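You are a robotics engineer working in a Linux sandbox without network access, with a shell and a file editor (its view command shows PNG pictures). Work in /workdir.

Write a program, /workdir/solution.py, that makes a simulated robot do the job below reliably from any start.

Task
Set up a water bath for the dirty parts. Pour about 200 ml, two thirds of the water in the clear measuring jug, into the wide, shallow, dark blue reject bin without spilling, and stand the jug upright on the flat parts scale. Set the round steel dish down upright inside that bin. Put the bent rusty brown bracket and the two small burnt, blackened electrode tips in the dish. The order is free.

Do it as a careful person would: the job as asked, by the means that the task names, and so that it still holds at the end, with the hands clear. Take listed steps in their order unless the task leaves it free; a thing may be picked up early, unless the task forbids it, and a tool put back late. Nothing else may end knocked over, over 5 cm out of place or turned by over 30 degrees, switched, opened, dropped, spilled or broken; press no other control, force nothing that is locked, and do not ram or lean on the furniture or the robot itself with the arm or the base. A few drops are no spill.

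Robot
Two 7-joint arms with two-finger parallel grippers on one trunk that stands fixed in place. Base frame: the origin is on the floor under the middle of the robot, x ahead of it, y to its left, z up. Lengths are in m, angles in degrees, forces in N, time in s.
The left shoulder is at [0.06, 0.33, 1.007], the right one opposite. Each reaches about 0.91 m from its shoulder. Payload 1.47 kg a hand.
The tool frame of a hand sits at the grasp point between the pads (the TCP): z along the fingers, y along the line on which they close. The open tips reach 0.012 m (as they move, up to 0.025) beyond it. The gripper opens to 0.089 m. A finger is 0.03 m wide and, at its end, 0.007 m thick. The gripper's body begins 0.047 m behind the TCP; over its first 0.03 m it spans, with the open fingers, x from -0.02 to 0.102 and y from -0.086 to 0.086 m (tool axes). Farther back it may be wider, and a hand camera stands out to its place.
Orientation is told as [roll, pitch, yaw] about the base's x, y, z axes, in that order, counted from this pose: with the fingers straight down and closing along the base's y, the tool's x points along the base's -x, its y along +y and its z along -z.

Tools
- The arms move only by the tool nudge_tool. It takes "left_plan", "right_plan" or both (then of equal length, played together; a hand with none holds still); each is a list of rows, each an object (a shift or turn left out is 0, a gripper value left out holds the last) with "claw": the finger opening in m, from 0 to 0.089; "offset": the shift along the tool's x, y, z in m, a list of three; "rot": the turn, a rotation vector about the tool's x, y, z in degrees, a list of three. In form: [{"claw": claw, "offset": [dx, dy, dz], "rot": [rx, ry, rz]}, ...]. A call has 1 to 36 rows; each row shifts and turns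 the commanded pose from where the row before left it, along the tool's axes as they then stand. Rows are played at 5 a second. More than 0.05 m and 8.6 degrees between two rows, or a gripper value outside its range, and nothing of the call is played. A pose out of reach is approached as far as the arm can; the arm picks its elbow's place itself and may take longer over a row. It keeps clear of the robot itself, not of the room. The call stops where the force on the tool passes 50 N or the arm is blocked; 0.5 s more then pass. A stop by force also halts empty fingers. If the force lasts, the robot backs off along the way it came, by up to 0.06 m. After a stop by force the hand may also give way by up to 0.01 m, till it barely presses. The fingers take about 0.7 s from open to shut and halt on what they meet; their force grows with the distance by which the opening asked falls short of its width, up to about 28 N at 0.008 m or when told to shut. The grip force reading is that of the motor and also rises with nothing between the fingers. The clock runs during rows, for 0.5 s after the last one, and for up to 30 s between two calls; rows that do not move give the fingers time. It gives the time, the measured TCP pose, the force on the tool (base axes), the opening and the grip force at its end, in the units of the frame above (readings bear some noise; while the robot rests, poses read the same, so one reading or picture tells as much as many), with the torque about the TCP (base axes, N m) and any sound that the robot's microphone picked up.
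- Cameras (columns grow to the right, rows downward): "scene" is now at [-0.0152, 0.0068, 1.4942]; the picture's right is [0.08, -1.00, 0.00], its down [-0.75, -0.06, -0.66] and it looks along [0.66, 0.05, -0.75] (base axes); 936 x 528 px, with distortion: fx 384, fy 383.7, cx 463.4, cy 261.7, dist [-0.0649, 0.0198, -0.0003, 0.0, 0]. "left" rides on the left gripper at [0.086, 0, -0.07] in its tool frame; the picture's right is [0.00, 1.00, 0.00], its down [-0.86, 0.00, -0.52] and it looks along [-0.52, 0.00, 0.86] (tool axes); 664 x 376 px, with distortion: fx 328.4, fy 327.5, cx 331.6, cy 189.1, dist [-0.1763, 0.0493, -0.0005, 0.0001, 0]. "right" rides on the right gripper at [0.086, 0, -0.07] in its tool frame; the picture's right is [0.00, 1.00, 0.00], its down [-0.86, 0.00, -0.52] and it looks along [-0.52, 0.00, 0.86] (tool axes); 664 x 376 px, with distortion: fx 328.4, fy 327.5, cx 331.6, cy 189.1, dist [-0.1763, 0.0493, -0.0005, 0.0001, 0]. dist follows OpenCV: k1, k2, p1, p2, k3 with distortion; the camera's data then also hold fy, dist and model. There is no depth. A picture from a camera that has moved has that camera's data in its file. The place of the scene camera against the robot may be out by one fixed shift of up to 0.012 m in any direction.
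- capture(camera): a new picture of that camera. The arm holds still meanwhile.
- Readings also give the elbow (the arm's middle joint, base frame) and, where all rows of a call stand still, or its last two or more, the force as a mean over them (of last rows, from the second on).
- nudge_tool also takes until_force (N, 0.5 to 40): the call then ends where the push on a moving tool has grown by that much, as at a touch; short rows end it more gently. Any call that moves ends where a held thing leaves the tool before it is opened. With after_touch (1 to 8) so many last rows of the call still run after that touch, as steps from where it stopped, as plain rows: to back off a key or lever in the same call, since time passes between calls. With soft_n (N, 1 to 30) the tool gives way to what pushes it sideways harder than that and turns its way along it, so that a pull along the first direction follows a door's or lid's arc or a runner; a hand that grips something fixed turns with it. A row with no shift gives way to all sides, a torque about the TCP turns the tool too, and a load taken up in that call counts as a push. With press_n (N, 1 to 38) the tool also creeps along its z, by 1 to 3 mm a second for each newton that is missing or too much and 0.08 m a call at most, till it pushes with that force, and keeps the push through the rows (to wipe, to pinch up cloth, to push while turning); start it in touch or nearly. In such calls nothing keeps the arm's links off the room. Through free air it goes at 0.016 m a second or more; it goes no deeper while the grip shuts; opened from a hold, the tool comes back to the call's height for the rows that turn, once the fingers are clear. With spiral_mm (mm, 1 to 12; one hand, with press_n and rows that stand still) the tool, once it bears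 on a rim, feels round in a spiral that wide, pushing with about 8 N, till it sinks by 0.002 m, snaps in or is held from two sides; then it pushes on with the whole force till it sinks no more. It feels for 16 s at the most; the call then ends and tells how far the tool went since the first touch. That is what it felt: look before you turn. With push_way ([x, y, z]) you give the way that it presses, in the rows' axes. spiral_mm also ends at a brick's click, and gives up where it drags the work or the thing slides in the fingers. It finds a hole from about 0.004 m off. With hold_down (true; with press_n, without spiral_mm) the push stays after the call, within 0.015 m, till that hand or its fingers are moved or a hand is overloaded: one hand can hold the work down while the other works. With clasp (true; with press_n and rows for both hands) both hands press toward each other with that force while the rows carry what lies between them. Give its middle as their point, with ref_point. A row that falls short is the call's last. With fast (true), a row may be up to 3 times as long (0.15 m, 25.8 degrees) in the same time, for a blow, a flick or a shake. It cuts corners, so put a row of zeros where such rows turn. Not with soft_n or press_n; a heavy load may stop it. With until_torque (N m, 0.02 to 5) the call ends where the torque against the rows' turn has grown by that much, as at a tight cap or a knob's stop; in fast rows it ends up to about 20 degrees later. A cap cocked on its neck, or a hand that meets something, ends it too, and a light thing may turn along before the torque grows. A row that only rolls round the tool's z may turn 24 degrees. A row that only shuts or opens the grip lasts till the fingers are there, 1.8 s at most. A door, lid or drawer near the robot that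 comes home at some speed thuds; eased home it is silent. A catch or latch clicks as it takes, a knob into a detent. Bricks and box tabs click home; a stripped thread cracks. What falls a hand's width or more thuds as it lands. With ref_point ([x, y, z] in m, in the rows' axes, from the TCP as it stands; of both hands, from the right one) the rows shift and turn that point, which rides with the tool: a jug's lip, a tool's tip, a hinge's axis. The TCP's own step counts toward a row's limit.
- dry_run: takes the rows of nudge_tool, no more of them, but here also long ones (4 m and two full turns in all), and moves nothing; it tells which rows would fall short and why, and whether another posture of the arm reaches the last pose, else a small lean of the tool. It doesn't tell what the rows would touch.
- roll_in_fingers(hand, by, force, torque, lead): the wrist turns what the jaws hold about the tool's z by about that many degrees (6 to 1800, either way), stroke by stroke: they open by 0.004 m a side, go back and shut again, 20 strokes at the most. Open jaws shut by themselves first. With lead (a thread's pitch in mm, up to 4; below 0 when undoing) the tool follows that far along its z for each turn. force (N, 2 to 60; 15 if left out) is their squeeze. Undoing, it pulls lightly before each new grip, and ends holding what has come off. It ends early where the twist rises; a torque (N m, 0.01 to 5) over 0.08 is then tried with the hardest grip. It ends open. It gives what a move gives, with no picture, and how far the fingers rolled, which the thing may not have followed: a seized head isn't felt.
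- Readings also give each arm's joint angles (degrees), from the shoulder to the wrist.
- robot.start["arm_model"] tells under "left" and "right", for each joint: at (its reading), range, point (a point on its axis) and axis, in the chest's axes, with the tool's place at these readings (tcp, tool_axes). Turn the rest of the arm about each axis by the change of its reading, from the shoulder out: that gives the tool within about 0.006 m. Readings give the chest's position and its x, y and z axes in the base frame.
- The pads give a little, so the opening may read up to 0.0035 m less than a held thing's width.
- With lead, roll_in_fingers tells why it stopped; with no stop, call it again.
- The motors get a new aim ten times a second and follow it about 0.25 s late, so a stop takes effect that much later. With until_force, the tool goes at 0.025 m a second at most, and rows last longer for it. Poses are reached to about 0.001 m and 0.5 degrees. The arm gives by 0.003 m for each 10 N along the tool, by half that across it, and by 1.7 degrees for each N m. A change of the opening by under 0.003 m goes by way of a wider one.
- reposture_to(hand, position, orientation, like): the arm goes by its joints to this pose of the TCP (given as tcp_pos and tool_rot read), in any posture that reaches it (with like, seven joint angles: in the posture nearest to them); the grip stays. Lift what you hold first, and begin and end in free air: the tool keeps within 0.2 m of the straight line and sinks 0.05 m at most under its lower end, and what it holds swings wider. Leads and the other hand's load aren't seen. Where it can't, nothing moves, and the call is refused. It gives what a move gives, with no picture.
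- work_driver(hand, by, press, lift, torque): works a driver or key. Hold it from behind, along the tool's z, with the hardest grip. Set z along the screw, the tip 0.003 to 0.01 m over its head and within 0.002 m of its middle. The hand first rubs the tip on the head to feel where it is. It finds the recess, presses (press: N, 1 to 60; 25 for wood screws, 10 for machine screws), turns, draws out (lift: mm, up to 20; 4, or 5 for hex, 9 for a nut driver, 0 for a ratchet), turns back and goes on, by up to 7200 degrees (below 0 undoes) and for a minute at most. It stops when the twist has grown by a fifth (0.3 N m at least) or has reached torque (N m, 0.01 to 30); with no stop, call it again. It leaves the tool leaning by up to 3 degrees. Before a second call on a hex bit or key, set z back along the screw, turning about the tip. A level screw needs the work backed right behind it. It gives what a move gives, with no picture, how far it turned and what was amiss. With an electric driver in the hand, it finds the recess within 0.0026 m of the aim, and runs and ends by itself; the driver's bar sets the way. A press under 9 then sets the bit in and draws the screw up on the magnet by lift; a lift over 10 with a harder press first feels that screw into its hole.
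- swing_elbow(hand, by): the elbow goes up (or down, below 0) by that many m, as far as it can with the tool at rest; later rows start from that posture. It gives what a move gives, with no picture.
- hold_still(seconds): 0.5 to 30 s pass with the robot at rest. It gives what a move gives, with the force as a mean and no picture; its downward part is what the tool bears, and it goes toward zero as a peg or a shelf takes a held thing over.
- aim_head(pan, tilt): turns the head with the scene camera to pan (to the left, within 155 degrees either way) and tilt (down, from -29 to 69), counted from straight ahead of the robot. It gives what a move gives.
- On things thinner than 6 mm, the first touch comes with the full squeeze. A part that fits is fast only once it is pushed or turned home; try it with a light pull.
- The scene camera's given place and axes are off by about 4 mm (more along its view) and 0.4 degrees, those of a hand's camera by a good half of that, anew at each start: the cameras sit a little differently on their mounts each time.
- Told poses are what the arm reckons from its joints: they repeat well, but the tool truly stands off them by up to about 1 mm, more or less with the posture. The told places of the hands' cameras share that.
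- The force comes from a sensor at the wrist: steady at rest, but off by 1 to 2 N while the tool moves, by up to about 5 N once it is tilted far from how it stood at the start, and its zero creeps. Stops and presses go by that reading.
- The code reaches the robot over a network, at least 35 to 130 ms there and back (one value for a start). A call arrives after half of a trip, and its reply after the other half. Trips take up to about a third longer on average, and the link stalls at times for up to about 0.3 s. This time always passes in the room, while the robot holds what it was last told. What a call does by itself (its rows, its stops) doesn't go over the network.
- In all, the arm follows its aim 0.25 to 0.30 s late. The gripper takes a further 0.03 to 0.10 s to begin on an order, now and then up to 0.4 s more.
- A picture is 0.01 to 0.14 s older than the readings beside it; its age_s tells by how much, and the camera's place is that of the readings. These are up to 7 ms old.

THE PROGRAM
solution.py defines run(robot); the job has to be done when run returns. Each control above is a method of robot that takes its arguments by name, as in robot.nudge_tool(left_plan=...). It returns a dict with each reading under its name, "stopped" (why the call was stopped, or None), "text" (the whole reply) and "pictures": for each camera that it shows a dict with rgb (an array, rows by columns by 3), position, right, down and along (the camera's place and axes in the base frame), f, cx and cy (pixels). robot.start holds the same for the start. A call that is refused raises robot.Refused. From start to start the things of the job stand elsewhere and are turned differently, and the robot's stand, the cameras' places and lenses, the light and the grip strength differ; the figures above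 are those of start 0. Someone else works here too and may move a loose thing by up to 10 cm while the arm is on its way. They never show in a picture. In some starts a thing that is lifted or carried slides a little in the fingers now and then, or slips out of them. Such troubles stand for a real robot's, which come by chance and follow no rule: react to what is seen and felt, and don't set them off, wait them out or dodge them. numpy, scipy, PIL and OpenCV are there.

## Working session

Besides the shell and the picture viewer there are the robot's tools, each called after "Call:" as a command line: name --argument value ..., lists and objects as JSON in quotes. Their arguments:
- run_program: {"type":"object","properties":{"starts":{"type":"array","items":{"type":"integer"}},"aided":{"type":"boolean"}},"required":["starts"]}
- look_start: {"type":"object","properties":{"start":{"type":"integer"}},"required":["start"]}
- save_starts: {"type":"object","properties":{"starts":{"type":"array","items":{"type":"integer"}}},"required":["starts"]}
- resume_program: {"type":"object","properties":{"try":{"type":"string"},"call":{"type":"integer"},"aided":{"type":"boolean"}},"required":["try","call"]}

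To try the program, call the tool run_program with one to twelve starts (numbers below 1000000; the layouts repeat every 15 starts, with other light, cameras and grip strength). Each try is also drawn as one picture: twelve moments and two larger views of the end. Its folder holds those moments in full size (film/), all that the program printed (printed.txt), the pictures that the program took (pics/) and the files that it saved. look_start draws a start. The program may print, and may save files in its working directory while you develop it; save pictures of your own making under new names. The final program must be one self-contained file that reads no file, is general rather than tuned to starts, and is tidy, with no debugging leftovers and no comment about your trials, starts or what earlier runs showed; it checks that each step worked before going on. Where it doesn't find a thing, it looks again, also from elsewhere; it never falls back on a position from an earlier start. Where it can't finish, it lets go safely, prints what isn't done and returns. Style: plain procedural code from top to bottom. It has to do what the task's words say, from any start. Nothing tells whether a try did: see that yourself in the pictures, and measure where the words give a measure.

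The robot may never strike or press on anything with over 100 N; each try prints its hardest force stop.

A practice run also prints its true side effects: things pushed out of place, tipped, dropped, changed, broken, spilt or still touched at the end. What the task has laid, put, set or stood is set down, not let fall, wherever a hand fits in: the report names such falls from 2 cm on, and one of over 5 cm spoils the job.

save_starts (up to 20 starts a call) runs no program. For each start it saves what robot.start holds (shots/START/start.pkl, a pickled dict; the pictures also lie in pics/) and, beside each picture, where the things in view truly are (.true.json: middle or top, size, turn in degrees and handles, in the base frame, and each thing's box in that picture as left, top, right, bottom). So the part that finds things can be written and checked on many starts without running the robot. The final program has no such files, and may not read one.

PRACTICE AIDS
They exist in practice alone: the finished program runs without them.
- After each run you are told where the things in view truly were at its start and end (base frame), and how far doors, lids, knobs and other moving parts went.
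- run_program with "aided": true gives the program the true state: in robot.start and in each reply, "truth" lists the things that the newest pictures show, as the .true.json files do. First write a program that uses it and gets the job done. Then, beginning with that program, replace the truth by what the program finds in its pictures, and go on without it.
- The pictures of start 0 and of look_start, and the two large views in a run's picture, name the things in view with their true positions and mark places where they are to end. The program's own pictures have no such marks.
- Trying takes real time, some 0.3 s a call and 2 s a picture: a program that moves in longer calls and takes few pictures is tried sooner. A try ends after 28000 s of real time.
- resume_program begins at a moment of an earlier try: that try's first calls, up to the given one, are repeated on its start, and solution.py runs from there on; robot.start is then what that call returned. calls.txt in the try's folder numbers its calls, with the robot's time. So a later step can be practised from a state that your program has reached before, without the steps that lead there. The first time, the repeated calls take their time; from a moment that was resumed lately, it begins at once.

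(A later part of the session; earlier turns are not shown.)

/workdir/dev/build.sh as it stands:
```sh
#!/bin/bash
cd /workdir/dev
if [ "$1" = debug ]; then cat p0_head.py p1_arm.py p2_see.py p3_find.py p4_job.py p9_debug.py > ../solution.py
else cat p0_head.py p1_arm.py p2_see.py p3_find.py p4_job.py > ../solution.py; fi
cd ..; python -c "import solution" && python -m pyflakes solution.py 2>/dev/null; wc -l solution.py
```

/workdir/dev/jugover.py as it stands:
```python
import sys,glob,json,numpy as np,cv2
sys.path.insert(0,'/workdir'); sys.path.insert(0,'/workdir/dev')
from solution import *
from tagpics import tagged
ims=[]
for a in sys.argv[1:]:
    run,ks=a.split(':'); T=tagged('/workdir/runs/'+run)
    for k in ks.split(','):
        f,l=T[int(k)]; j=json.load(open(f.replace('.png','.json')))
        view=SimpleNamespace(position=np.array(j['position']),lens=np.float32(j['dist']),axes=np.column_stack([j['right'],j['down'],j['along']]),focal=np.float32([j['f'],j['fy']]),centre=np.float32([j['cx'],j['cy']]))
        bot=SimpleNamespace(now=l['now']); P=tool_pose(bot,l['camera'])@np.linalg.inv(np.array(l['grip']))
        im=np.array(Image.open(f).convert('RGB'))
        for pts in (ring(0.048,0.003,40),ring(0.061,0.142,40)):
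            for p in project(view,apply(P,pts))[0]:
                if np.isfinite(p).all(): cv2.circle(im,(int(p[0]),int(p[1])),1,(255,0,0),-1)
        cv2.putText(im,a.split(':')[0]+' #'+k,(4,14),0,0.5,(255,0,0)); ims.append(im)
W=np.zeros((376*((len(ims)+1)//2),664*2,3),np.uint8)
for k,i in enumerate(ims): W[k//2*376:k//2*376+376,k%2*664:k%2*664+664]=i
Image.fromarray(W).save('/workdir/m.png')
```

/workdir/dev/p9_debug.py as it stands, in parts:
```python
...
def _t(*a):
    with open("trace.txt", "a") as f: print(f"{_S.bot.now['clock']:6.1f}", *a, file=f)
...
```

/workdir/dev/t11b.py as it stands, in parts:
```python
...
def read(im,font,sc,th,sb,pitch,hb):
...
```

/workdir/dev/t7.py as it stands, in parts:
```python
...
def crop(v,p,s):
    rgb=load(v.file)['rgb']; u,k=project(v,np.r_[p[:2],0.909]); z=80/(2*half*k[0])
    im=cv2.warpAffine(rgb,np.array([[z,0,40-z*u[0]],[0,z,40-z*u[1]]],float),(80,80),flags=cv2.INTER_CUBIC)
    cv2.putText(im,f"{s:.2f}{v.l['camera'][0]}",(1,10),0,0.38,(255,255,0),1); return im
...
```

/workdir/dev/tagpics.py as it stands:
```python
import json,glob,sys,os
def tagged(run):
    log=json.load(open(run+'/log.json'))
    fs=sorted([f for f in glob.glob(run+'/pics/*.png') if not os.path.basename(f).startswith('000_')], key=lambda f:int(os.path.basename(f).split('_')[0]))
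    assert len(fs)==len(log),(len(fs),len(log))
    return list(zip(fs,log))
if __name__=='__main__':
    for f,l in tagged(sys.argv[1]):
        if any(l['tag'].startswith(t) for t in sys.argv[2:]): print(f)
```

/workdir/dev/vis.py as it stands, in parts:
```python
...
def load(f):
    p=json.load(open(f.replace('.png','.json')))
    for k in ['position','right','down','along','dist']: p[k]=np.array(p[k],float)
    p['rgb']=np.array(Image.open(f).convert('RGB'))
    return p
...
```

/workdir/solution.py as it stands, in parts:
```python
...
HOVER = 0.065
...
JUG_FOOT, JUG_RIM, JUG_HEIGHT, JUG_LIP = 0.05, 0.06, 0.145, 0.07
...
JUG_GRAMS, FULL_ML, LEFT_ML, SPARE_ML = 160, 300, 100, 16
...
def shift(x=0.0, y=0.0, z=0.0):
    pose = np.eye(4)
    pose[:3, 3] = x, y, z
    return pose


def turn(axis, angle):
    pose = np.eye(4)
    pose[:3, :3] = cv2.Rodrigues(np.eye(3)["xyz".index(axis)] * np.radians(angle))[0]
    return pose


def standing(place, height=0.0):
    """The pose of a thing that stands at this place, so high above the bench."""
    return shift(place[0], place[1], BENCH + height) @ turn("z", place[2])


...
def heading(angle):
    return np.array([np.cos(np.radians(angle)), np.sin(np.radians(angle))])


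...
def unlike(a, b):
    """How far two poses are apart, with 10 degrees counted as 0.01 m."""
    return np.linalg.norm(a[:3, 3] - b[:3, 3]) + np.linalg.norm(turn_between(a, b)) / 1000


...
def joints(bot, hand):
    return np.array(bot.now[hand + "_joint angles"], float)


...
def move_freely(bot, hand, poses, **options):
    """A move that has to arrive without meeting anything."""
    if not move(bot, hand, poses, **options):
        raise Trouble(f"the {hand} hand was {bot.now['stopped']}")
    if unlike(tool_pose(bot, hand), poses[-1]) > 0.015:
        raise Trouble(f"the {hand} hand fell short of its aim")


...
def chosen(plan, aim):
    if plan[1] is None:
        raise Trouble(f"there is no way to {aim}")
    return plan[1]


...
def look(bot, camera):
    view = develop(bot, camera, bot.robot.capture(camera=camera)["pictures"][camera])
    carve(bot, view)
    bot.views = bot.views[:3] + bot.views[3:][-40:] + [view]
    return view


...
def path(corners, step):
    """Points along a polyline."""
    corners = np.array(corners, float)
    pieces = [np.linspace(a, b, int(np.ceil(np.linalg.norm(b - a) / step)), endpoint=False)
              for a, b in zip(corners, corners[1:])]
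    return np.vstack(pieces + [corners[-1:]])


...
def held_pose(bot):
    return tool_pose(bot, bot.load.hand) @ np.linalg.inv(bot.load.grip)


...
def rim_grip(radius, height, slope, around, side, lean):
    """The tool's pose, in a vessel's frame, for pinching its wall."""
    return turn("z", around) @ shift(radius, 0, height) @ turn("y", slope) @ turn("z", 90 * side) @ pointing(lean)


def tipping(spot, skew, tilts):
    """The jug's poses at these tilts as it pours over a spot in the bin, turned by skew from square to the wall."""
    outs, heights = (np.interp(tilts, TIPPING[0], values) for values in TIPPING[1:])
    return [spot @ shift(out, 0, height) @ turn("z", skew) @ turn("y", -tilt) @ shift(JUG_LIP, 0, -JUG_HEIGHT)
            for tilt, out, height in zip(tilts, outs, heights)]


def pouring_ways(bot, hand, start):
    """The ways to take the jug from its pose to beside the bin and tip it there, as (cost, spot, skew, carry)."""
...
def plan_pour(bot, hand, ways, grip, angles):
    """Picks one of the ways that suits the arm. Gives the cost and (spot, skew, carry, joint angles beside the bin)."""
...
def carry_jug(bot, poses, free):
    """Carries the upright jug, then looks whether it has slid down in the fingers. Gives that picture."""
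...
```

View /workdir/m.png

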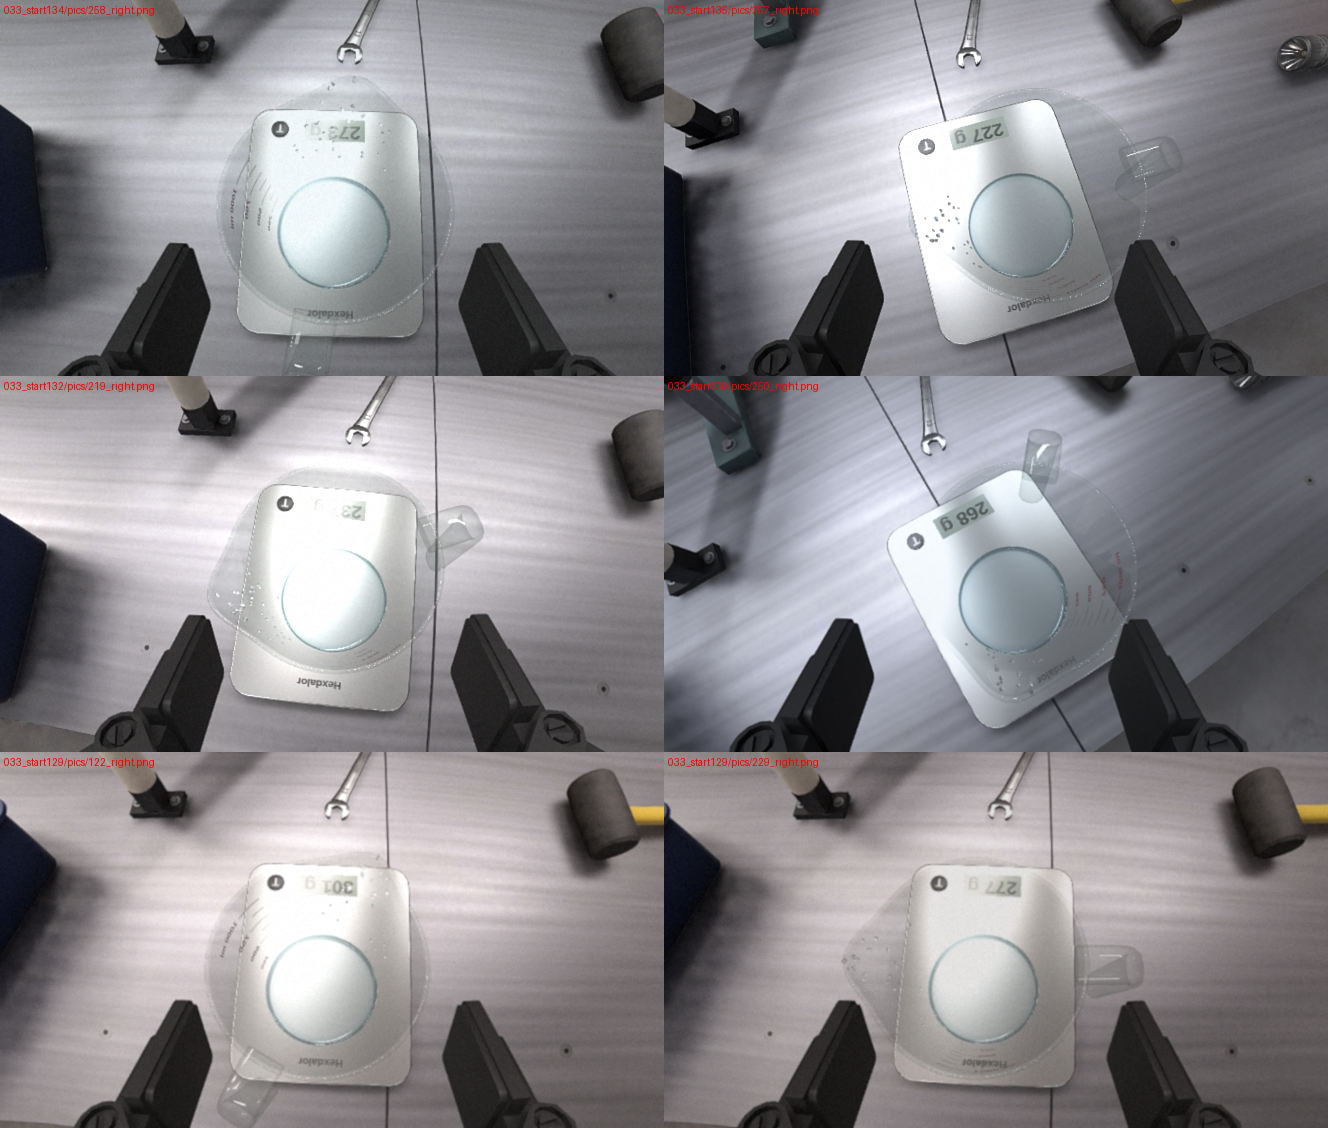

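```bash
cd /workdir && grep -n "carry_jug" runs/032_start116/trace.txt runs/022_start105/trace.txt runs/023_start112/trace.txt; K=$(grep "look.*carry_jug" runs/032_start116/trace.txt | sed 's/.*#\([0-9]*\).*/\1/' | paste -sd,); python dev/jugover.py 032_start115:11,13,22,24 032_start116:$K
python - <<'E'
from PIL import Image, ImageDraw
fs=["033_start135/pics/053_right.png","033_start135/pics/064_right.png","033_start132/pics/053_right.png","033_start132/pics/064_right.png","033_start129/pics/055_left.png","033_start134/pics/063_right.png"]
W=Image.new('RGB',(664*2,376*3))
for k,f in enumerate(fs):
    im=Image.open('runs/'+f).convert('RGB'); ImageDraw.Draw(im).text((4,4),f,fill=(255,0,0)); W.paste(im,(k%2*664,k//2*376))
W.save('m2.png')
E
```

```text
runs/032_start116/trace.txt:36:  71.3 look #10 right carry_jug<carry_jug
runs/032_start116/trace.txt:41: 101.4 look #12 right carry_jug<carry_jug
runs/022_start105/trace.txt:36:  83.2 look #10 right carry_jug<carry_jug
runs/022_start105/trace.txt:41: 112.4 look #12 right carry_jug<carry_jug
runs/022_start105/trace.txt:71: 173.2 look #21 right carry_jug<carry_jug
runs/022_start105/trace.txt:101: 237.9 look #30 right carry_jug<carry_jug
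runs/022_start105/trace.txt:106: 267.1 look #32 right carry_jug<carry_jug
runs/023_start112/trace.txt:38:  76.2 look #11 right carry_jug<carry_jug
runs/023_start112/trace.txt:43: 107.2 look #13 right carry_jug<carry_jug
runs/023_start112/trace.txt:73: 170.6 look #22 right carry_jug<carry_jug
runs/023_start112/trace.txt:78: 201.3 look #24 right carry_jug<carry_jug
```

View /workdir/m.png

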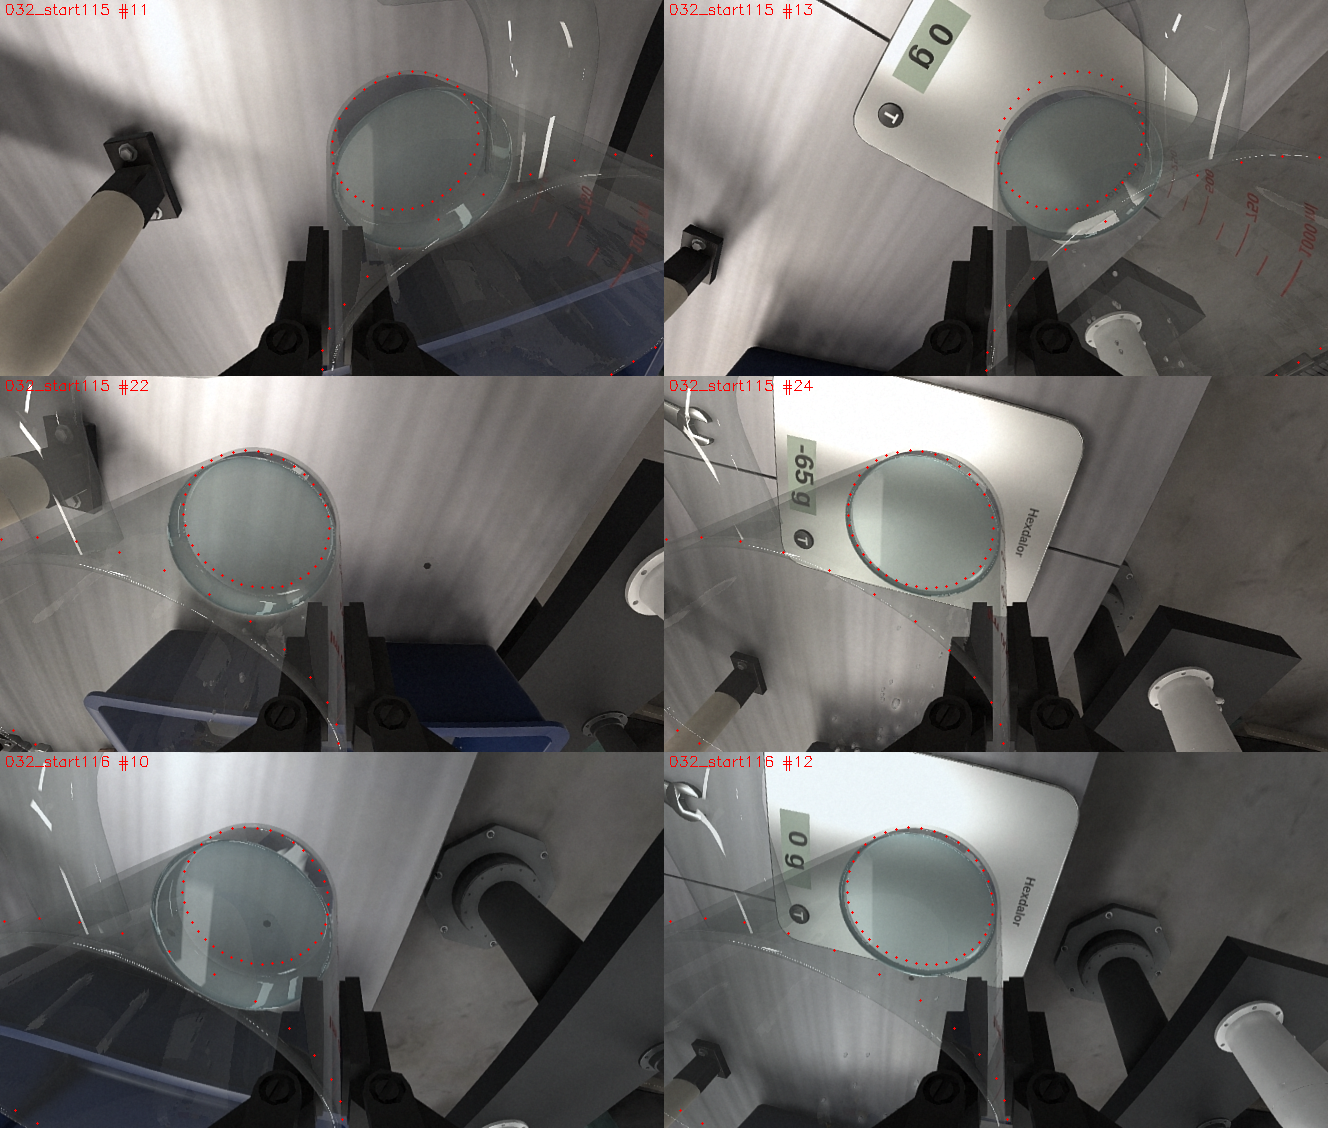

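View /workdir/m2.png

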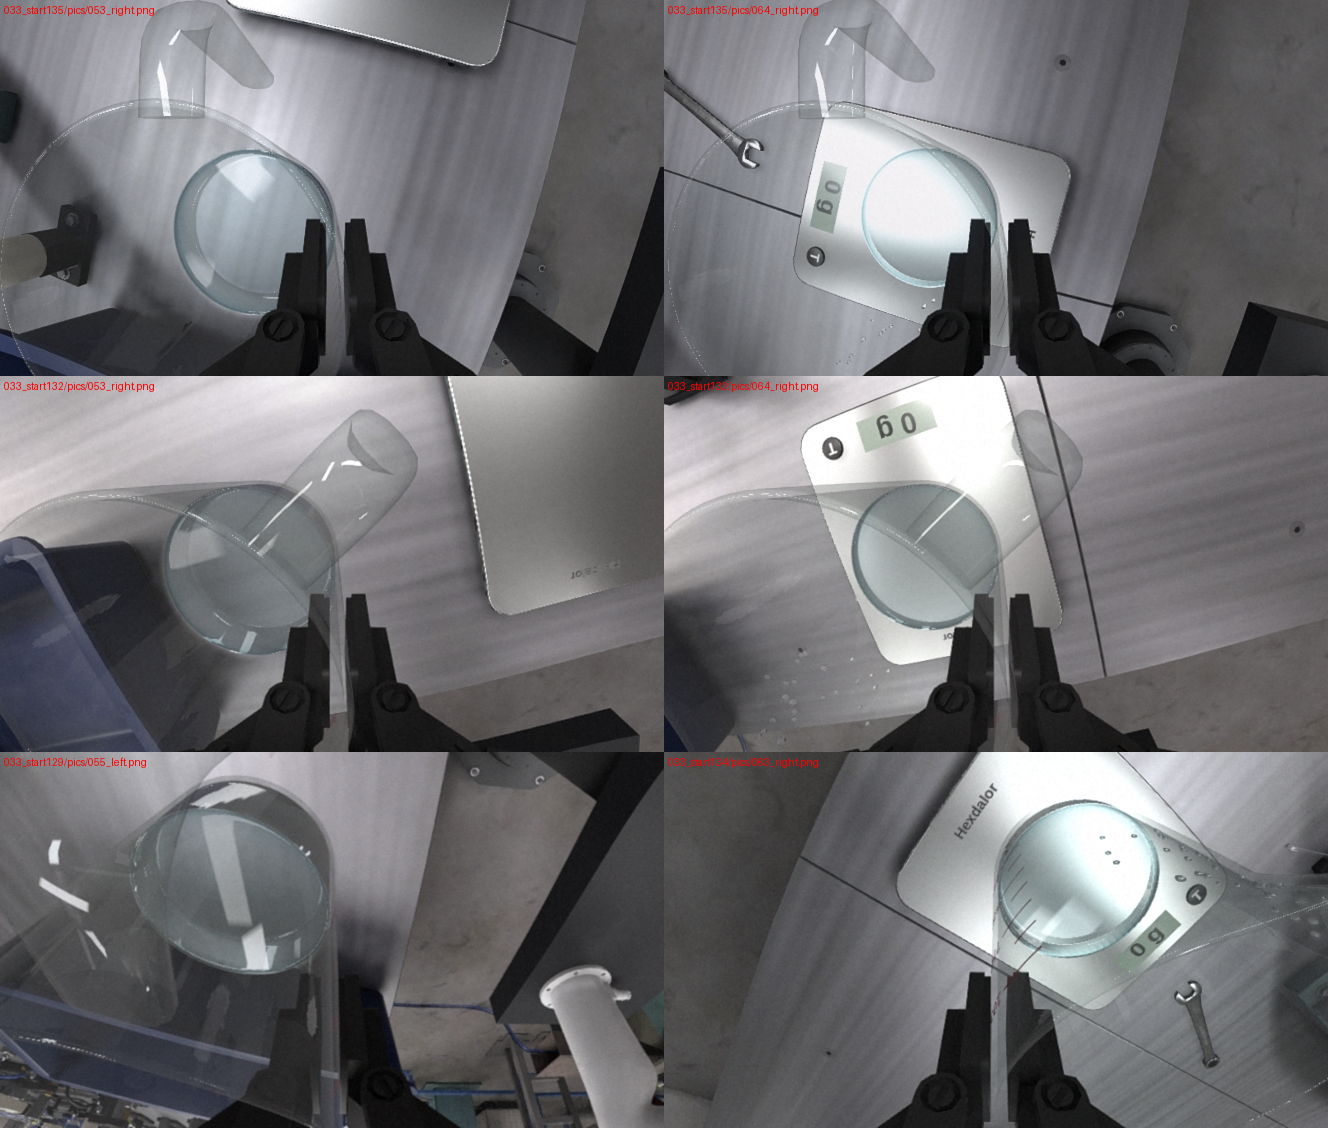

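```bash
cd /workdir && cat > dev/gripstats.py <<'E'
import sys,glob,json,re,os,numpy as np
sys.path.insert(0,'/workdir'); sys.path.insert(0,'/workdir/dev')
from solution import *
def name(g):
    best=min(((unlike(g,rim_grip(JUG_RIM-0.003,JUG_HEIGHT-(0.026 if l<20 else 0.02),4,a,s,l)),a,s,l) for a,s,l in product((-90,-70,-50,50,70,90),(-1,1),(-15,0,15,30))))
    return best
rows=[]
for r in sorted(glob.glob('/workdir/runs/*')):
    if not os.path.exists(r+'/trace.txt') or not os.path.exists(r+'/log.json'): continue
    t=open(r+'/trace.txt').read(); d=re.findall(r'DISPLAY (\d+)',t)
    L=[l for l in json.load(open(r+'/log.json')) if l.get('load')=='jug' and l.get('grip')]
    if not d or not L: continue
    e,a,s,l=name(np.array(L[0]['grip']))
    gap=re.findall(r'GRASPED jug.*gap ([\d.]+)',t)
    rows.append((abs(a),s*np.sign(a),l,int(d[0]),a,r.split('/')[-1],round(e,3),gap[:1],'slid' if 'slid' in t else ''))
for r in sorted(rows): print(*r)
J={127:(0.517,-0.33,-164,255),128:(0.597,-0.308,31,255),129:(0.534,-0.11,152,301),130:(0.591,-0.395,151,268),131:(0.694,-0.334,-79,249),132:(0.565,-0.055,2,237),133:(0.574,-0.364,170,256),134:(0.575,-0.119,-180,273),135:(0.67,-0.281,46,227),136:(0.68,0.274,-122,259),137:(0.58,-0.247,168,256),138:(0.561,-0.34,-1,252)}
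for s,(x,y,yaw,g) in J.items():
    fs=sorted(glob.glob(f'/workdir/runs/033_start{s}/pics/*.json')); fs=[f for f in fs if 'true' not in f and '/000_' not in f]
    k=[i for i,f in enumerate(fs) if 'scene' in f][3]
    j=json.load(open(fs[k-1])); C=np.eye(4); C[:3,3]=j['position']; C[:3,0]=-np.array(j['down']); C[:3,1]=j['right']; C[:3,2]=j['along']
    T=C@turn('y',31)@shift(-0.086,0,0.07); P=standing((*(np.array([x,y])-0.016*heading(yaw)),yaw))
    e,a,sd,l=name(np.linalg.inv(P)@shift(z=-HOVER)@T)
    print(abs(a),sd*np.sign(a),l,g,a,s,round(e,3))
E
python dev/gripstats.py
```

```text
50 -1 -15 254 -50 021_start58 0.001 ['0.0065'] 
50 -1 -15 261 -50 032_start118 0.001 ['0.0064'] 
50 -1 0 251 -50 020_start52 0.001 ['0.006'] 
50 -1 0 252 -50 021_start67 0.0 ['0.0056'] 
50 -1 0 252 50 016_start50 0.001 ['0.0056'] 
50 -1 0 265 -50 022_start112 0.001 ['0.0053'] 
50 -1 0 288 -50 023_start112 0.001 ['0.0055'] 
50 -1 15 249 50 016_start47 0.002 ['0.0063'] 
50 -1 15 250 -50 032_start117 0.001 ['0.0066'] 
50 -1 15 257 -50 021_start72 0.001 ['0.0068'] 
50 -1 30 255 -50 022_start109 0.002 ['0.0075'] 
50 -1 30 255 -50 032_start121 0.001 ['0.0077'] 
50 -1 30 255 50 016_start39 0.001 ['0.0079'] 
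50 -1 30 271 -50 020_start79 0.001 ['0.0077'] 
70 -1 -15 264 -70 022_start114 0.001 ['0.0064'] 
70 -1 -15 295 -70 020_start39 0.001 ['0.0059'] 
70 -1 0 253 70 020_start55 0.001 ['0.0056'] 
70 -1 0 318 70 032_start115 0.001 ['0.0056'] 
70 -1 30 253 -70 023_start106 0.001 ['0.0075'] 
70 -1 30 256 -70 016_start64 0.001 ['0.0075'] 
70 -1 30 259 -70 020_start46 0.001 ['0.0078'] 
70 -1 30 262 -70 021_start61 0.001 ['0.0077'] 
70 -1 30 262 -70 022_start106 0.001 ['0.0075'] 
70 1 0 252 -70 032_start119 0.001 ['0.0059'] 
70 1 0 258 -70 020_start59 0.001 ['0.0059'] 
90 -1 0 250 -90 021_start63 0.001 ['0.0059'] 
90 -1 0 250 -90 032_start123 0.001 ['0.0059'] 
90 -1 0 252 -90 032_start116 0.001 ['0.006'] 
90 -1 0 252 90 016_start45 0.001 ['0.006'] 
90 -1 0 254 -90 021_start71 0.001 ['0.0061'] 
90 -1 0 254 -90 022_start108 0.001 ['0.0061'] 
90 -1 0 272 -90 021_start68 0.001 ['0.0059'] 
90 -1 15 252 -90 021_start66 0.001 ['0.0064'] 
90 -1 15 253 -90 032_start126 0.001 ['0.0065'] 
90 -1 15 253 90 016_start48 0.001 ['0.0065'] 
90 -1 15 256 -90 022_start111 0.001 ['0.0065'] 
90 -1 30 248 -90 021_start60 0.001 ['0.0077'] 
90 -1 30 250 -90 032_start120 0.001 ['0.0077'] 
90 -1 30 253 90 032_start124 0.001 ['0.0075'] 
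90 -1 30 282 -90 022_start105 0.001 ['0.0076'] slid
90 1 0 250 -90 032_start125 0.001 ['0.0059'] 
90 1 0 253 -90 021_start62 0.001 ['0.0057'] 
90 1 0 253 -90 022_start110 0.001 ['0.006'] 
90 1 0 253 -90 032_start122 0.001 ['0.006'] 
90 1 0 260 -90 022_start107 0.001 ['0.0061'] 
90 1 0 299 -90 021_start65 0.001 ['0.006'] 
50 -1 0 255 -50 127 0.002
90 -1 0 255 -90 128 0.007
70 -1 -15 301 -70 129 0.004
70 -1 0 268 70 130 0.004
90 -1 0 249 -90 131 0.007
50 -1 15 237 -50 132 0.008
50 -1 -15 256 -50 133 0.005
70 1 0 273 -70 134 0.005
90 -1 30 227 -90 135 0.005
70 -1 30 259 -70 136 0.006
90 1 0 256 -90 137 0.011
90 -1 0 252 -90 138 0.007
```

```bash
cd /workdir && python - <<'E'
import sys; sys.path.insert(0,'dev')
from tagpics import tagged
from PIL import Image, ImageDraw, ImageChops
import numpy as np
def first(run): return [f for f,l in tagged('runs/'+run) if l['tag'].startswith('carry_jug')][0]
pairs=[("runs/033_start135/pics/053_right.png",first('032_start120')),("runs/033_start132/pics/053_right.png",first('032_start117'))]
W=Image.new('RGB',(664*2,376*2))
for k,p in enumerate(pairs):
    for c,f in enumerate(p):
        im=Image.open(f).convert('RGB'); d=ImageDraw.Draw(im); d.text((4,4),f,fill=(255,0,0))
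        for y in range(0,376,50): d.line([(0,y),(664,y)],fill=(255,255,0),width=1)
        W.paste(im,(c*664,k*376))
W.save('m.png')
E
```

```text
(no output)
```

View /workdir/m.png

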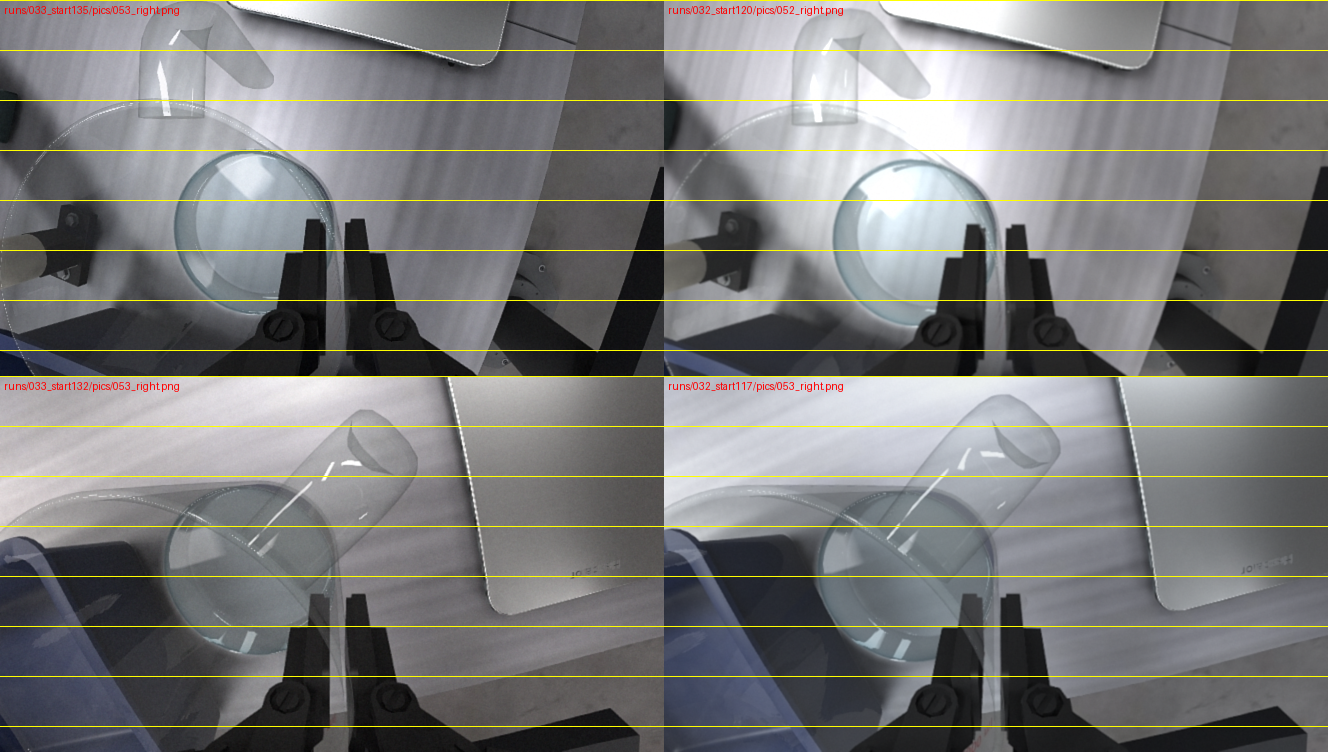

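```bash
cd /workdir && python - <<'E'
import sys; sys.path.insert(0,'dev')
from tagpics import tagged
from PIL import Image, ImageDraw, ImageChops
import numpy as np
def nth(run,n): return [f for f,l in tagged('runs/'+run) if l['tag'].startswith('carry_jug')][n]
rows=[[("runs/033_start135/pics/064_right.png",227),(nth('032_start120',1),250),(nth('021_start60',1),248)],[("runs/033_start132/pics/064_right.png",237),(nth('032_start117',1),250),(nth('021_start72',1),257)]]
W=Image.new('RGB',(500*3,500*2))
for k,p in enumerate(rows):
    for c,(f,g) in enumerate(p):
        box=(160,125,360,325) if k==0 else (160,85,360,285)
        im=Image.open(f).convert('RGB').crop(box).resize((500,500),Image.BICUBIC); d=ImageDraw.Draw(im); d.text((4,4),f+f" {g} g",fill=(255,0,0))
        W.paste(im,(c*500,k*500))
W.save('m.png')
E
```

```text
(no output)
```

View /workdir/m.png

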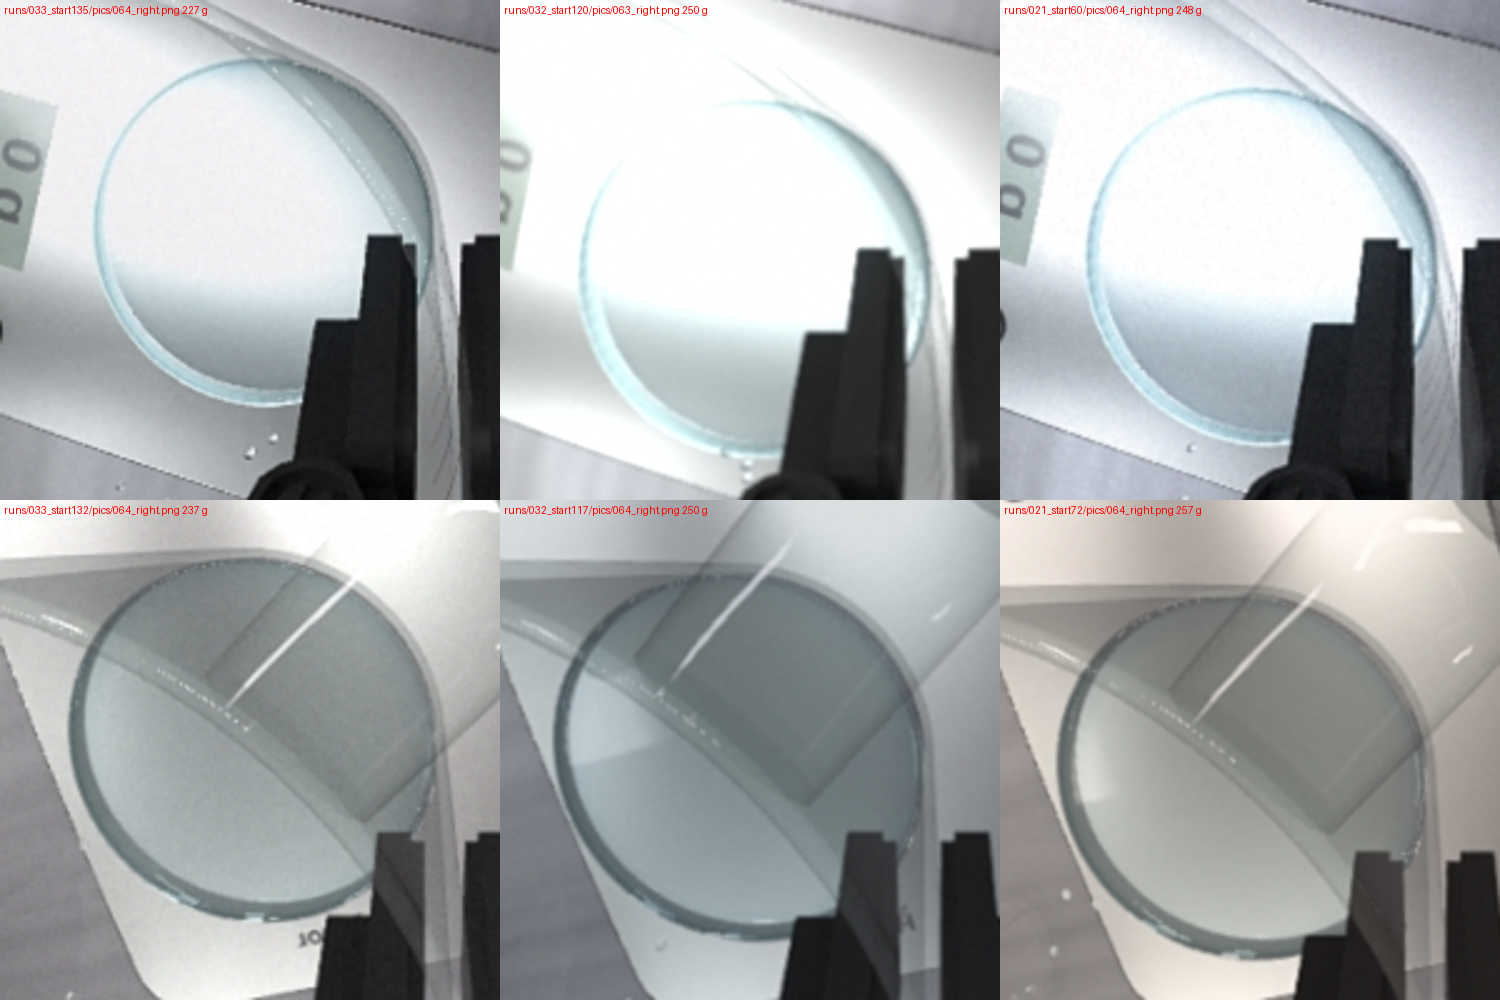

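```bash
cd /workdir && python - <<'E'
import glob,json,re,os,numpy as np
rows=[]
for r in sorted(glob.glob('runs/*')):
    if not os.path.exists(r+'/trace.txt') or not os.path.exists(r+'/log.json'): continue
    t=open(r+'/trace.txt').read(); d=re.findall(r'DISPLAY (\d+)',t)
    L=[l for l in json.load(open(r+'/log.json')) if l.get('load')=='jug']
    C=[l for l in L if l['tag'].startswith('carry_jug')]
    if not d or len(C)<2: continue
    h=C[0]['camera']; k=L.index(C[0])
    a,a2,b=C[0]['now'][h+'_ft_force'],L[k+1]['now'][h+'_ft_force'],C[1]['now'][h+'_ft_force']
    rows.append((int(d[0]),(b[2]-a2[2])/0.00981))
    print(r[5:],d[0],a,a2,b,'poured by force %.0f'%((b[2]-a2[2])/0.00981),'by scale',460-int(d[0]), C[0]['now'][h+'_wrist_torque'])
rows=np.array(rows); e=rows[:,1]-(460-rows[:,0]); print(e.mean(),e.std())
E
ls dev; cat dev/p9_test*.py | head -60
```

```text
020_start39 295 [-0.3, 0.5, -4.2] [-0.5, 0.0, -4.5] [0.4, -0.5, -4.6] poured by force -10 by scale 165 [-0.02, 0.21, 0.0]
020_start46 259 [1.1, 0.9, -4.0] [1.4, 0.2, -4.1] [1.2, 0.3, -2.0] poured by force 214 by scale 201 [-0.21, 0.41, -0.07]
020_start52 251 [-0.2, 0.0, -4.4] [-0.2, 0.1, -4.1] [-0.3, 0.3, -2.4] poured by force 173 by scale 209 [-0.15, 0.16, 0.0]
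020_start55 253 [0.0, 0.4, -4.8] [0.0, 0.3, -4.8] [0.0, 0.4, -3.0] poured by force 183 by scale 207 [-0.07, -0.25, 0.0]
020_start59 258 [0.1, -0.1, -4.3] [-0.1, 0.0, -4.3] [-0.1, 0.0, -2.4] poured by force 194 by scale 202 [-0.18, 0.15, 0.0]
020_start79 271 [0.2, 0.1, -5.1] [-0.1, 0.2, -5.2] [0.0, -0.1, -3.2] poured by force 204 by scale 189 [-0.24, 0.08, 0.0]
021_start58 254 [-0.6, -0.6, -4.2] [-1.0, -0.7, -4.3] [-0.3, -0.4, -2.2] poured by force 214 by scale 206 [-0.07, 0.1, -0.02]
021_start60 248 [-0.8, 0.8, -5.0] [-0.6, 0.6, -4.8] [-0.4, 1.0, -2.7] poured by force 214 by scale 212 [-0.17, 0.14, 0.02]
021_start61 262 [-0.6, 0.9, -5.2] [-0.4, 0.1, -4.7] [-0.2, -0.1, -2.9] poured by force 183 by scale 198 [-0.26, 0.1, 0.01]
021_start62 253 [0.0, -0.2, -4.5] [0.0, -0.1, -4.2] [-0.1, 0.2, -2.2] poured by force 204 by scale 207 [-0.11, 0.2, 0.0]
021_start63 250 [0.2, -0.2, -4.4] [-0.1, -0.2, -4.1] [-0.1, -0.1, -2.2] poured by force 194 by scale 210 [0.07, 0.29, 0.01]
021_start65 299 [-0.2, -0.5, -4.4] [-0.3, -0.3, -4.4] [-0.2, 0.0, -2.8] poured by force 163 by scale 161 [0.06, 0.24, 0.0]
021_start66 252 [0.9, 0.1, -3.8] [1.1, 0.1, -3.9] [0.8, 0.6, -1.6] poured by force 234 by scale 208 [-0.08, 0.37, -0.02]
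021_start67 252 [-0.3, 0.2, -4.5] [-0.3, 0.2, -4.3] [-0.2, 0.1, -2.2] poured by force 214 by scale 208 [-0.16, 0.15, 0.0]
021_start68 272 [0.2, -0.4, -4.4] [0.3, -0.2, -4.3] [0.3, 0.2, -2.7] poured by force 163 by scale 188 [0.01, 0.27, 0.01]
021_start71 254 [0.0, 0.1, -4.4] [0.0, 0.1, -4.3] [-0.1, -0.1, -2.7] poured by force 163 by scale 206 [-0.06, 0.25, 0.01]
021_start72 257 [0.1, -0.4, -4.4] [0.4, -0.3, -4.8] [0.5, -0.1, -2.6] poured by force 224 by scale 203 [-0.19, 0.09, 0.02]
022_start105 282 [0.0, -0.5, -4.2] [-0.1, 0.1, -4.3] [-0.2, -0.3, -2.4] poured by force 194 by scale 178 [0.04, 0.25, 0.02]
022_start106 262 [0.2, -0.3, -4.8] [0.4, -0.2, -4.9] [0.3, -0.1, -2.8] poured by force 214 by scale 198 [-0.15, 0.18, 0.01]
022_start107 260 [-0.2, 0.3, -5.0] [0.1, 0.1, -5.0] [0.1, 0.2, -2.9] poured by force 214 by scale 200 [-0.17, 0.19, 0.01]
022_start108 254 [-0.1, 0.6, -4.6] [0.0, 0.2, -4.6] [-0.1, 0.5, -2.7] poured by force 194 by scale 206 [-0.07, 0.23, 0.0]
022_start109 255 [-0.1, 0.0, -4.4] [-0.4, -0.2, -4.4] [0.0, 0.0, -1.9] poured by force 255 by scale 205 [-0.21, 0.1, 0.0]
022_start110 253 [0.0, 0.1, -4.3] [0.0, 0.1, -4.3] [0.1, 0.0, -2.5] poured by force 183 by scale 207 [-0.05, 0.24, 0.01]
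022_start111 256 [0.0, 0.0, -4.4] [0.0, -0.1, -4.5] [-0.1, 0.0, -2.4] poured by force 214 by scale 204 [-0.07, 0.25, 0.04]
022_start112 265 [0.0, -0.4, -5.0] [-0.2, -0.5, -4.7] [-0.4, -0.4, -2.7] poured by force 204 by scale 195 [-0.09, 0.19, 0.0]
022_start114 264 [0.1, -0.5, -4.6] [-0.1, -0.1, -4.7] [0.0, -0.3, 0.4] poured by force 520 by scale 196 [0.05, 0.25, 0.01]
023_start106 253 [0.3, -0.4, -4.8] [0.3, -0.5, -4.9] [0.1, -0.1, -3.0] poured by force 194 by scale 207 [-0.14, 0.18, 0.03]
023_start112 288 [0.1, -0.6, -4.4] [0.2, -0.4, -4.6] [-0.1, -0.5, -2.9] poured by force 173 by scale 172 [-0.04, 0.21, 0.01]
032_start115 318 [-0.1, -0.1, -4.4] [-0.3, 0.0, -4.5] [0.0, 0.0, -3.2] poured by force 133 by scale 142 [-0.01, -0.28, 0.0]
032_start116 252 [-0.7, 0.5, -4.6] [-0.3, 0.3, -4.5] [0.1, 0.9, -2.5] poured by force 204 by scale 208 [-0.13, 0.13, -0.01]
032_start117 250 [-0.2, 0.0, -4.5] [0.0, 0.0, -4.8] [-0.1, 0.9, -2.6] poured by force 224 by scale 210 [-0.22, 0.04, -0.01]
032_start118 261 [0.1, 0.2, -4.4] [-0.1, 0.1, -4.3] [0.1, 0.0, -2.4] poured by force 194 by scale 199 [-0.18, 0.2, 0.01]
032_start119 252 [0.1, 0.2, -4.6] [0.1, 0.4, -4.7] [0.0, 0.3, -2.8] poured by force 194 by scale 208 [-0.23, 0.14, 0.0]
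032_start120 250 [0.1, 0.0, -5.2] [-0.1, -0.1, -5.1] [-0.1, 0.3, -3.5] poured by force 163 by scale 210 [-0.09, 0.23, 0.01]
032_start121 255 [-0.1, 0.2, -3.9] [-0.4, 0.0, -3.9] [-0.1, 0.0, -1.7] poured by force 224 by scale 205 [-0.23, 0.11, 0.0]
032_start122 253 [0.4, 0.1, -4.3] [0.1, -0.2, -4.7] [0.7, -0.2, -2.9] poured by force 183 by scale 207 [-0.16, 0.27, -0.01]
032_start123 250 [0.1, -0.1, -4.6] [0.1, -0.1, -4.4] [0.0, 0.2, -2.3] poured by force 214 by scale 210 [0.04, 0.26, 0.0]
032_start124 253 [0.4, 0.1, -4.1] [0.4, 0.4, -4.3] [0.5, 0.3, -2.2] poured by force 214 by scale 207 [-0.27, 0.15, -0.05]
032_start125 250 [0.0, 0.2, -4.3] [-0.1, 0.0, -4.7] [-0.2, 0.6, -2.7] poured by force 204 by scale 210 [-0.06, 0.25, 0.0]
032_start126 253 [0.0, 0.0, -4.4] [0.0, -0.2, -4.4] [0.2, 0.3, -2.6] poured by force 183 by scale 207 [-0.09, 0.25, 0.01]
1.2856523955147927 61.358895413929055
a1.py
a2.py
base0.py
bincache.py
bineval.py
binshow.py
build.sh
c1.py
cache.py
cache2.py
carve.py
carve2.py
carve3.py
crops.py
data.py
disp.py
displays.py
e1.py
e2.py
e3.py
e4.py
e5.py
ed.py
ex1.py
ex2.py
ex3.py
ex4.py
ex5.py
ex6.py
gripstats.py
jugover.py
kin.py
lib.py
mont.py
offline.py
p0_head.py
p0_old.py
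p0_v2.py
p0_v3.py
p0_v5.py
p1_arm.py
p1_old.py
p1_v2.py
p1_v3.py
p1_v5.py
p2_see.py
p2_stub.py
p2_v3.py
p2_v5.py
p3_find.py
p3_job.py
p3_old.py
p3_v1.py
p3_v2.py
p3_v3.py
p3_v5.py
p4_job.py
p4_v1.py
p4_v2.py
p4_v3.py
p4_v5.py
p9_debug.py
p9_test.py
p9_test2.py
p9_test3.py
pick.py
s1.py
s2.py
scalecache.py
sw.py
t1.py
t10.py
t11.py
t11b.py
t12.py
t13.py
t14.py
t15.py
t15b.py
t16.py
t17.py
t18.py
t19.py
t2.py
t20.py
t21.py
t22.py
t23.py
t24.py
t25.py
t26.py
t3.py
t3b.py
t4.py
t5.py
t6.py
t7.py
t8.py
t9.py
tagpics.py
tipdata.py
tipfeat.py
tipfeat2.py
vis.py

# ---- TEST: skip the jug, and leave the bracket on the dish's rim once
_set_down, _done = set_down, []
def set_down(bot, goal):
    if bot.load.name == "bracket" and not _done:
        _done.append(1)
        rng = np.random.default_rng(int(abs(bot.things["dish"].place[0]) * 1e5))
        held = held_pose(bot); dish = bot.things["dish"]
        way = heading(bearing(held[:3, 0]) + rng.choice([0, 180, 0, 180, 45, 90, 135, 270]))
        aim = dish.place[:2] + way * rng.uniform(0.04, 0.065)
        move(bot, bot.load.hand, [shift(*(aim - held[:2, 3])) @ tool_pose(bot, bot.load.hand)])
        set_fingers(bot, bot.load.hand, 0.089)
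        raise Trouble("TEST drop")
    return _set_down(bot, goal)
def jug_is_served(bot): return True
def dish_is_placed(bot): return True
PARTS = ("bracket",)

# ---- TEST: skip the jug, and put the bracket on its edge once
_plan_lay, _done = plan_lay, []
def plan_lay(bot, hand):
    if bot.load.name == "bracket" and not _done:
        _done.append(1)
        held, best = held_pose(bot), (99, None)
        for yaw, roll, dx in product(range(-90, 91, 30), (-80, 80), (0.0, -0.04)):
            up = shift(dx, 0, 0.13) @ held
            way = [shift(z=0.06) @ held, up, *swept(up, up @ turn("z", yaw) @ turn("x", roll), yaw)]
            pts = apply(way[-1] @ bot.load.grip, hand_points(0.065))
            way.append(shift(z=max(BENCH + 0.008 - pts[:, 2].min(), BENCH + 0.028 - way[-1][2, 3])) @ way[-1])
            way = [pose @ bot.load.grip for pose in way]
            c = follow(bot, hand, way, joints(bot, hand))[1] + danger(bot, "bracket", way[-2:], hand_points(0.065)) + 30 * (way[-1][2, 3] - BENCH)
            if c < best[0]: best = c, way
        move(bot, hand, best[1], touch=8)
        set_fingers(bot, hand, 0.065)
        move(bot, hand, [tool_pose(bot, hand) @ shift(z=-0.05)])
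        raise Trouble("TEST drop")
    return _plan_lay(bot, hand)
def jug_is_served(bot): return True

# ---- TEST: skip the jug; the bracket counts as handled
_survey = survey
def survey(bot):
    bot.handled.add("bracket"); _survey(bot)
def jug_is_served(bot): return True
```

```bash
cd /workdir/dev && for f in p0_head p1_arm p2_see p3_find p4_job; do cp $f.py ${f%%_*}_v6.py; done; cp ../solution.py solution_v6_clean.py
cat > p9_test4.py <<'E'

# ---- TEST: weigh the pour with the wrist
def pour(bot, hand):
    def tip(first, last, spin):
        poses = tipping(spot, skew, np.linspace(first, last, int(abs(last - first) / 5) + 2)[1:])
        move_freely(bot, hand, [pose @ bot.load.grip for pose in poses], speed=0.1, spin=spin)
    def weigh(tag, n=2, s=2):
        out = []
        for _ in range(n):
            bot.now = bot.robot.hold_still(seconds=s)
            out.append((bot.now[hand + "_ft_force"], bot.now[hand + "_wrist_torque"]))
        _t("   WEIGH", tag, json.dumps(out))
    plan = plan_pour(bot, hand, pouring_ways(bot, hand, held_pose(bot)), bot.load.grip, joints(bot, hand))
    spot, skew, way, _ = chosen(plan, "pour into the bin")
    carry_jug(bot, *way)
    mark = len(bot.load.trail)
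    weigh("up0")
    _t(bot.now["text"])
    tip(0, 48, 15); weigh("brim0"); look(bot, hand)
    tip(48, 70, 4); weigh("70", 3); look(bot, hand)
    tip(70, 48, 15); weigh("brim1")
    tip(48, 66, 10); tip(66, 73.5, 4); weigh("73", 3); look(bot, hand)
    tip(73.5, 48, 15); weigh("brim2"); look(bot, hand)
    tip(48, 0, 15); weigh("up1")
    bot.water, bot.pours = LEFT_ML, bot.pours + 1
    del bot.load.trail[mark:]
SPARE_ML = 80
PARTS = ()
def dish_is_placed(bot): return True
E
./build.sh debug; cat p9_test4.py >> ../solution.py
```

```text
1624 solution.py
```

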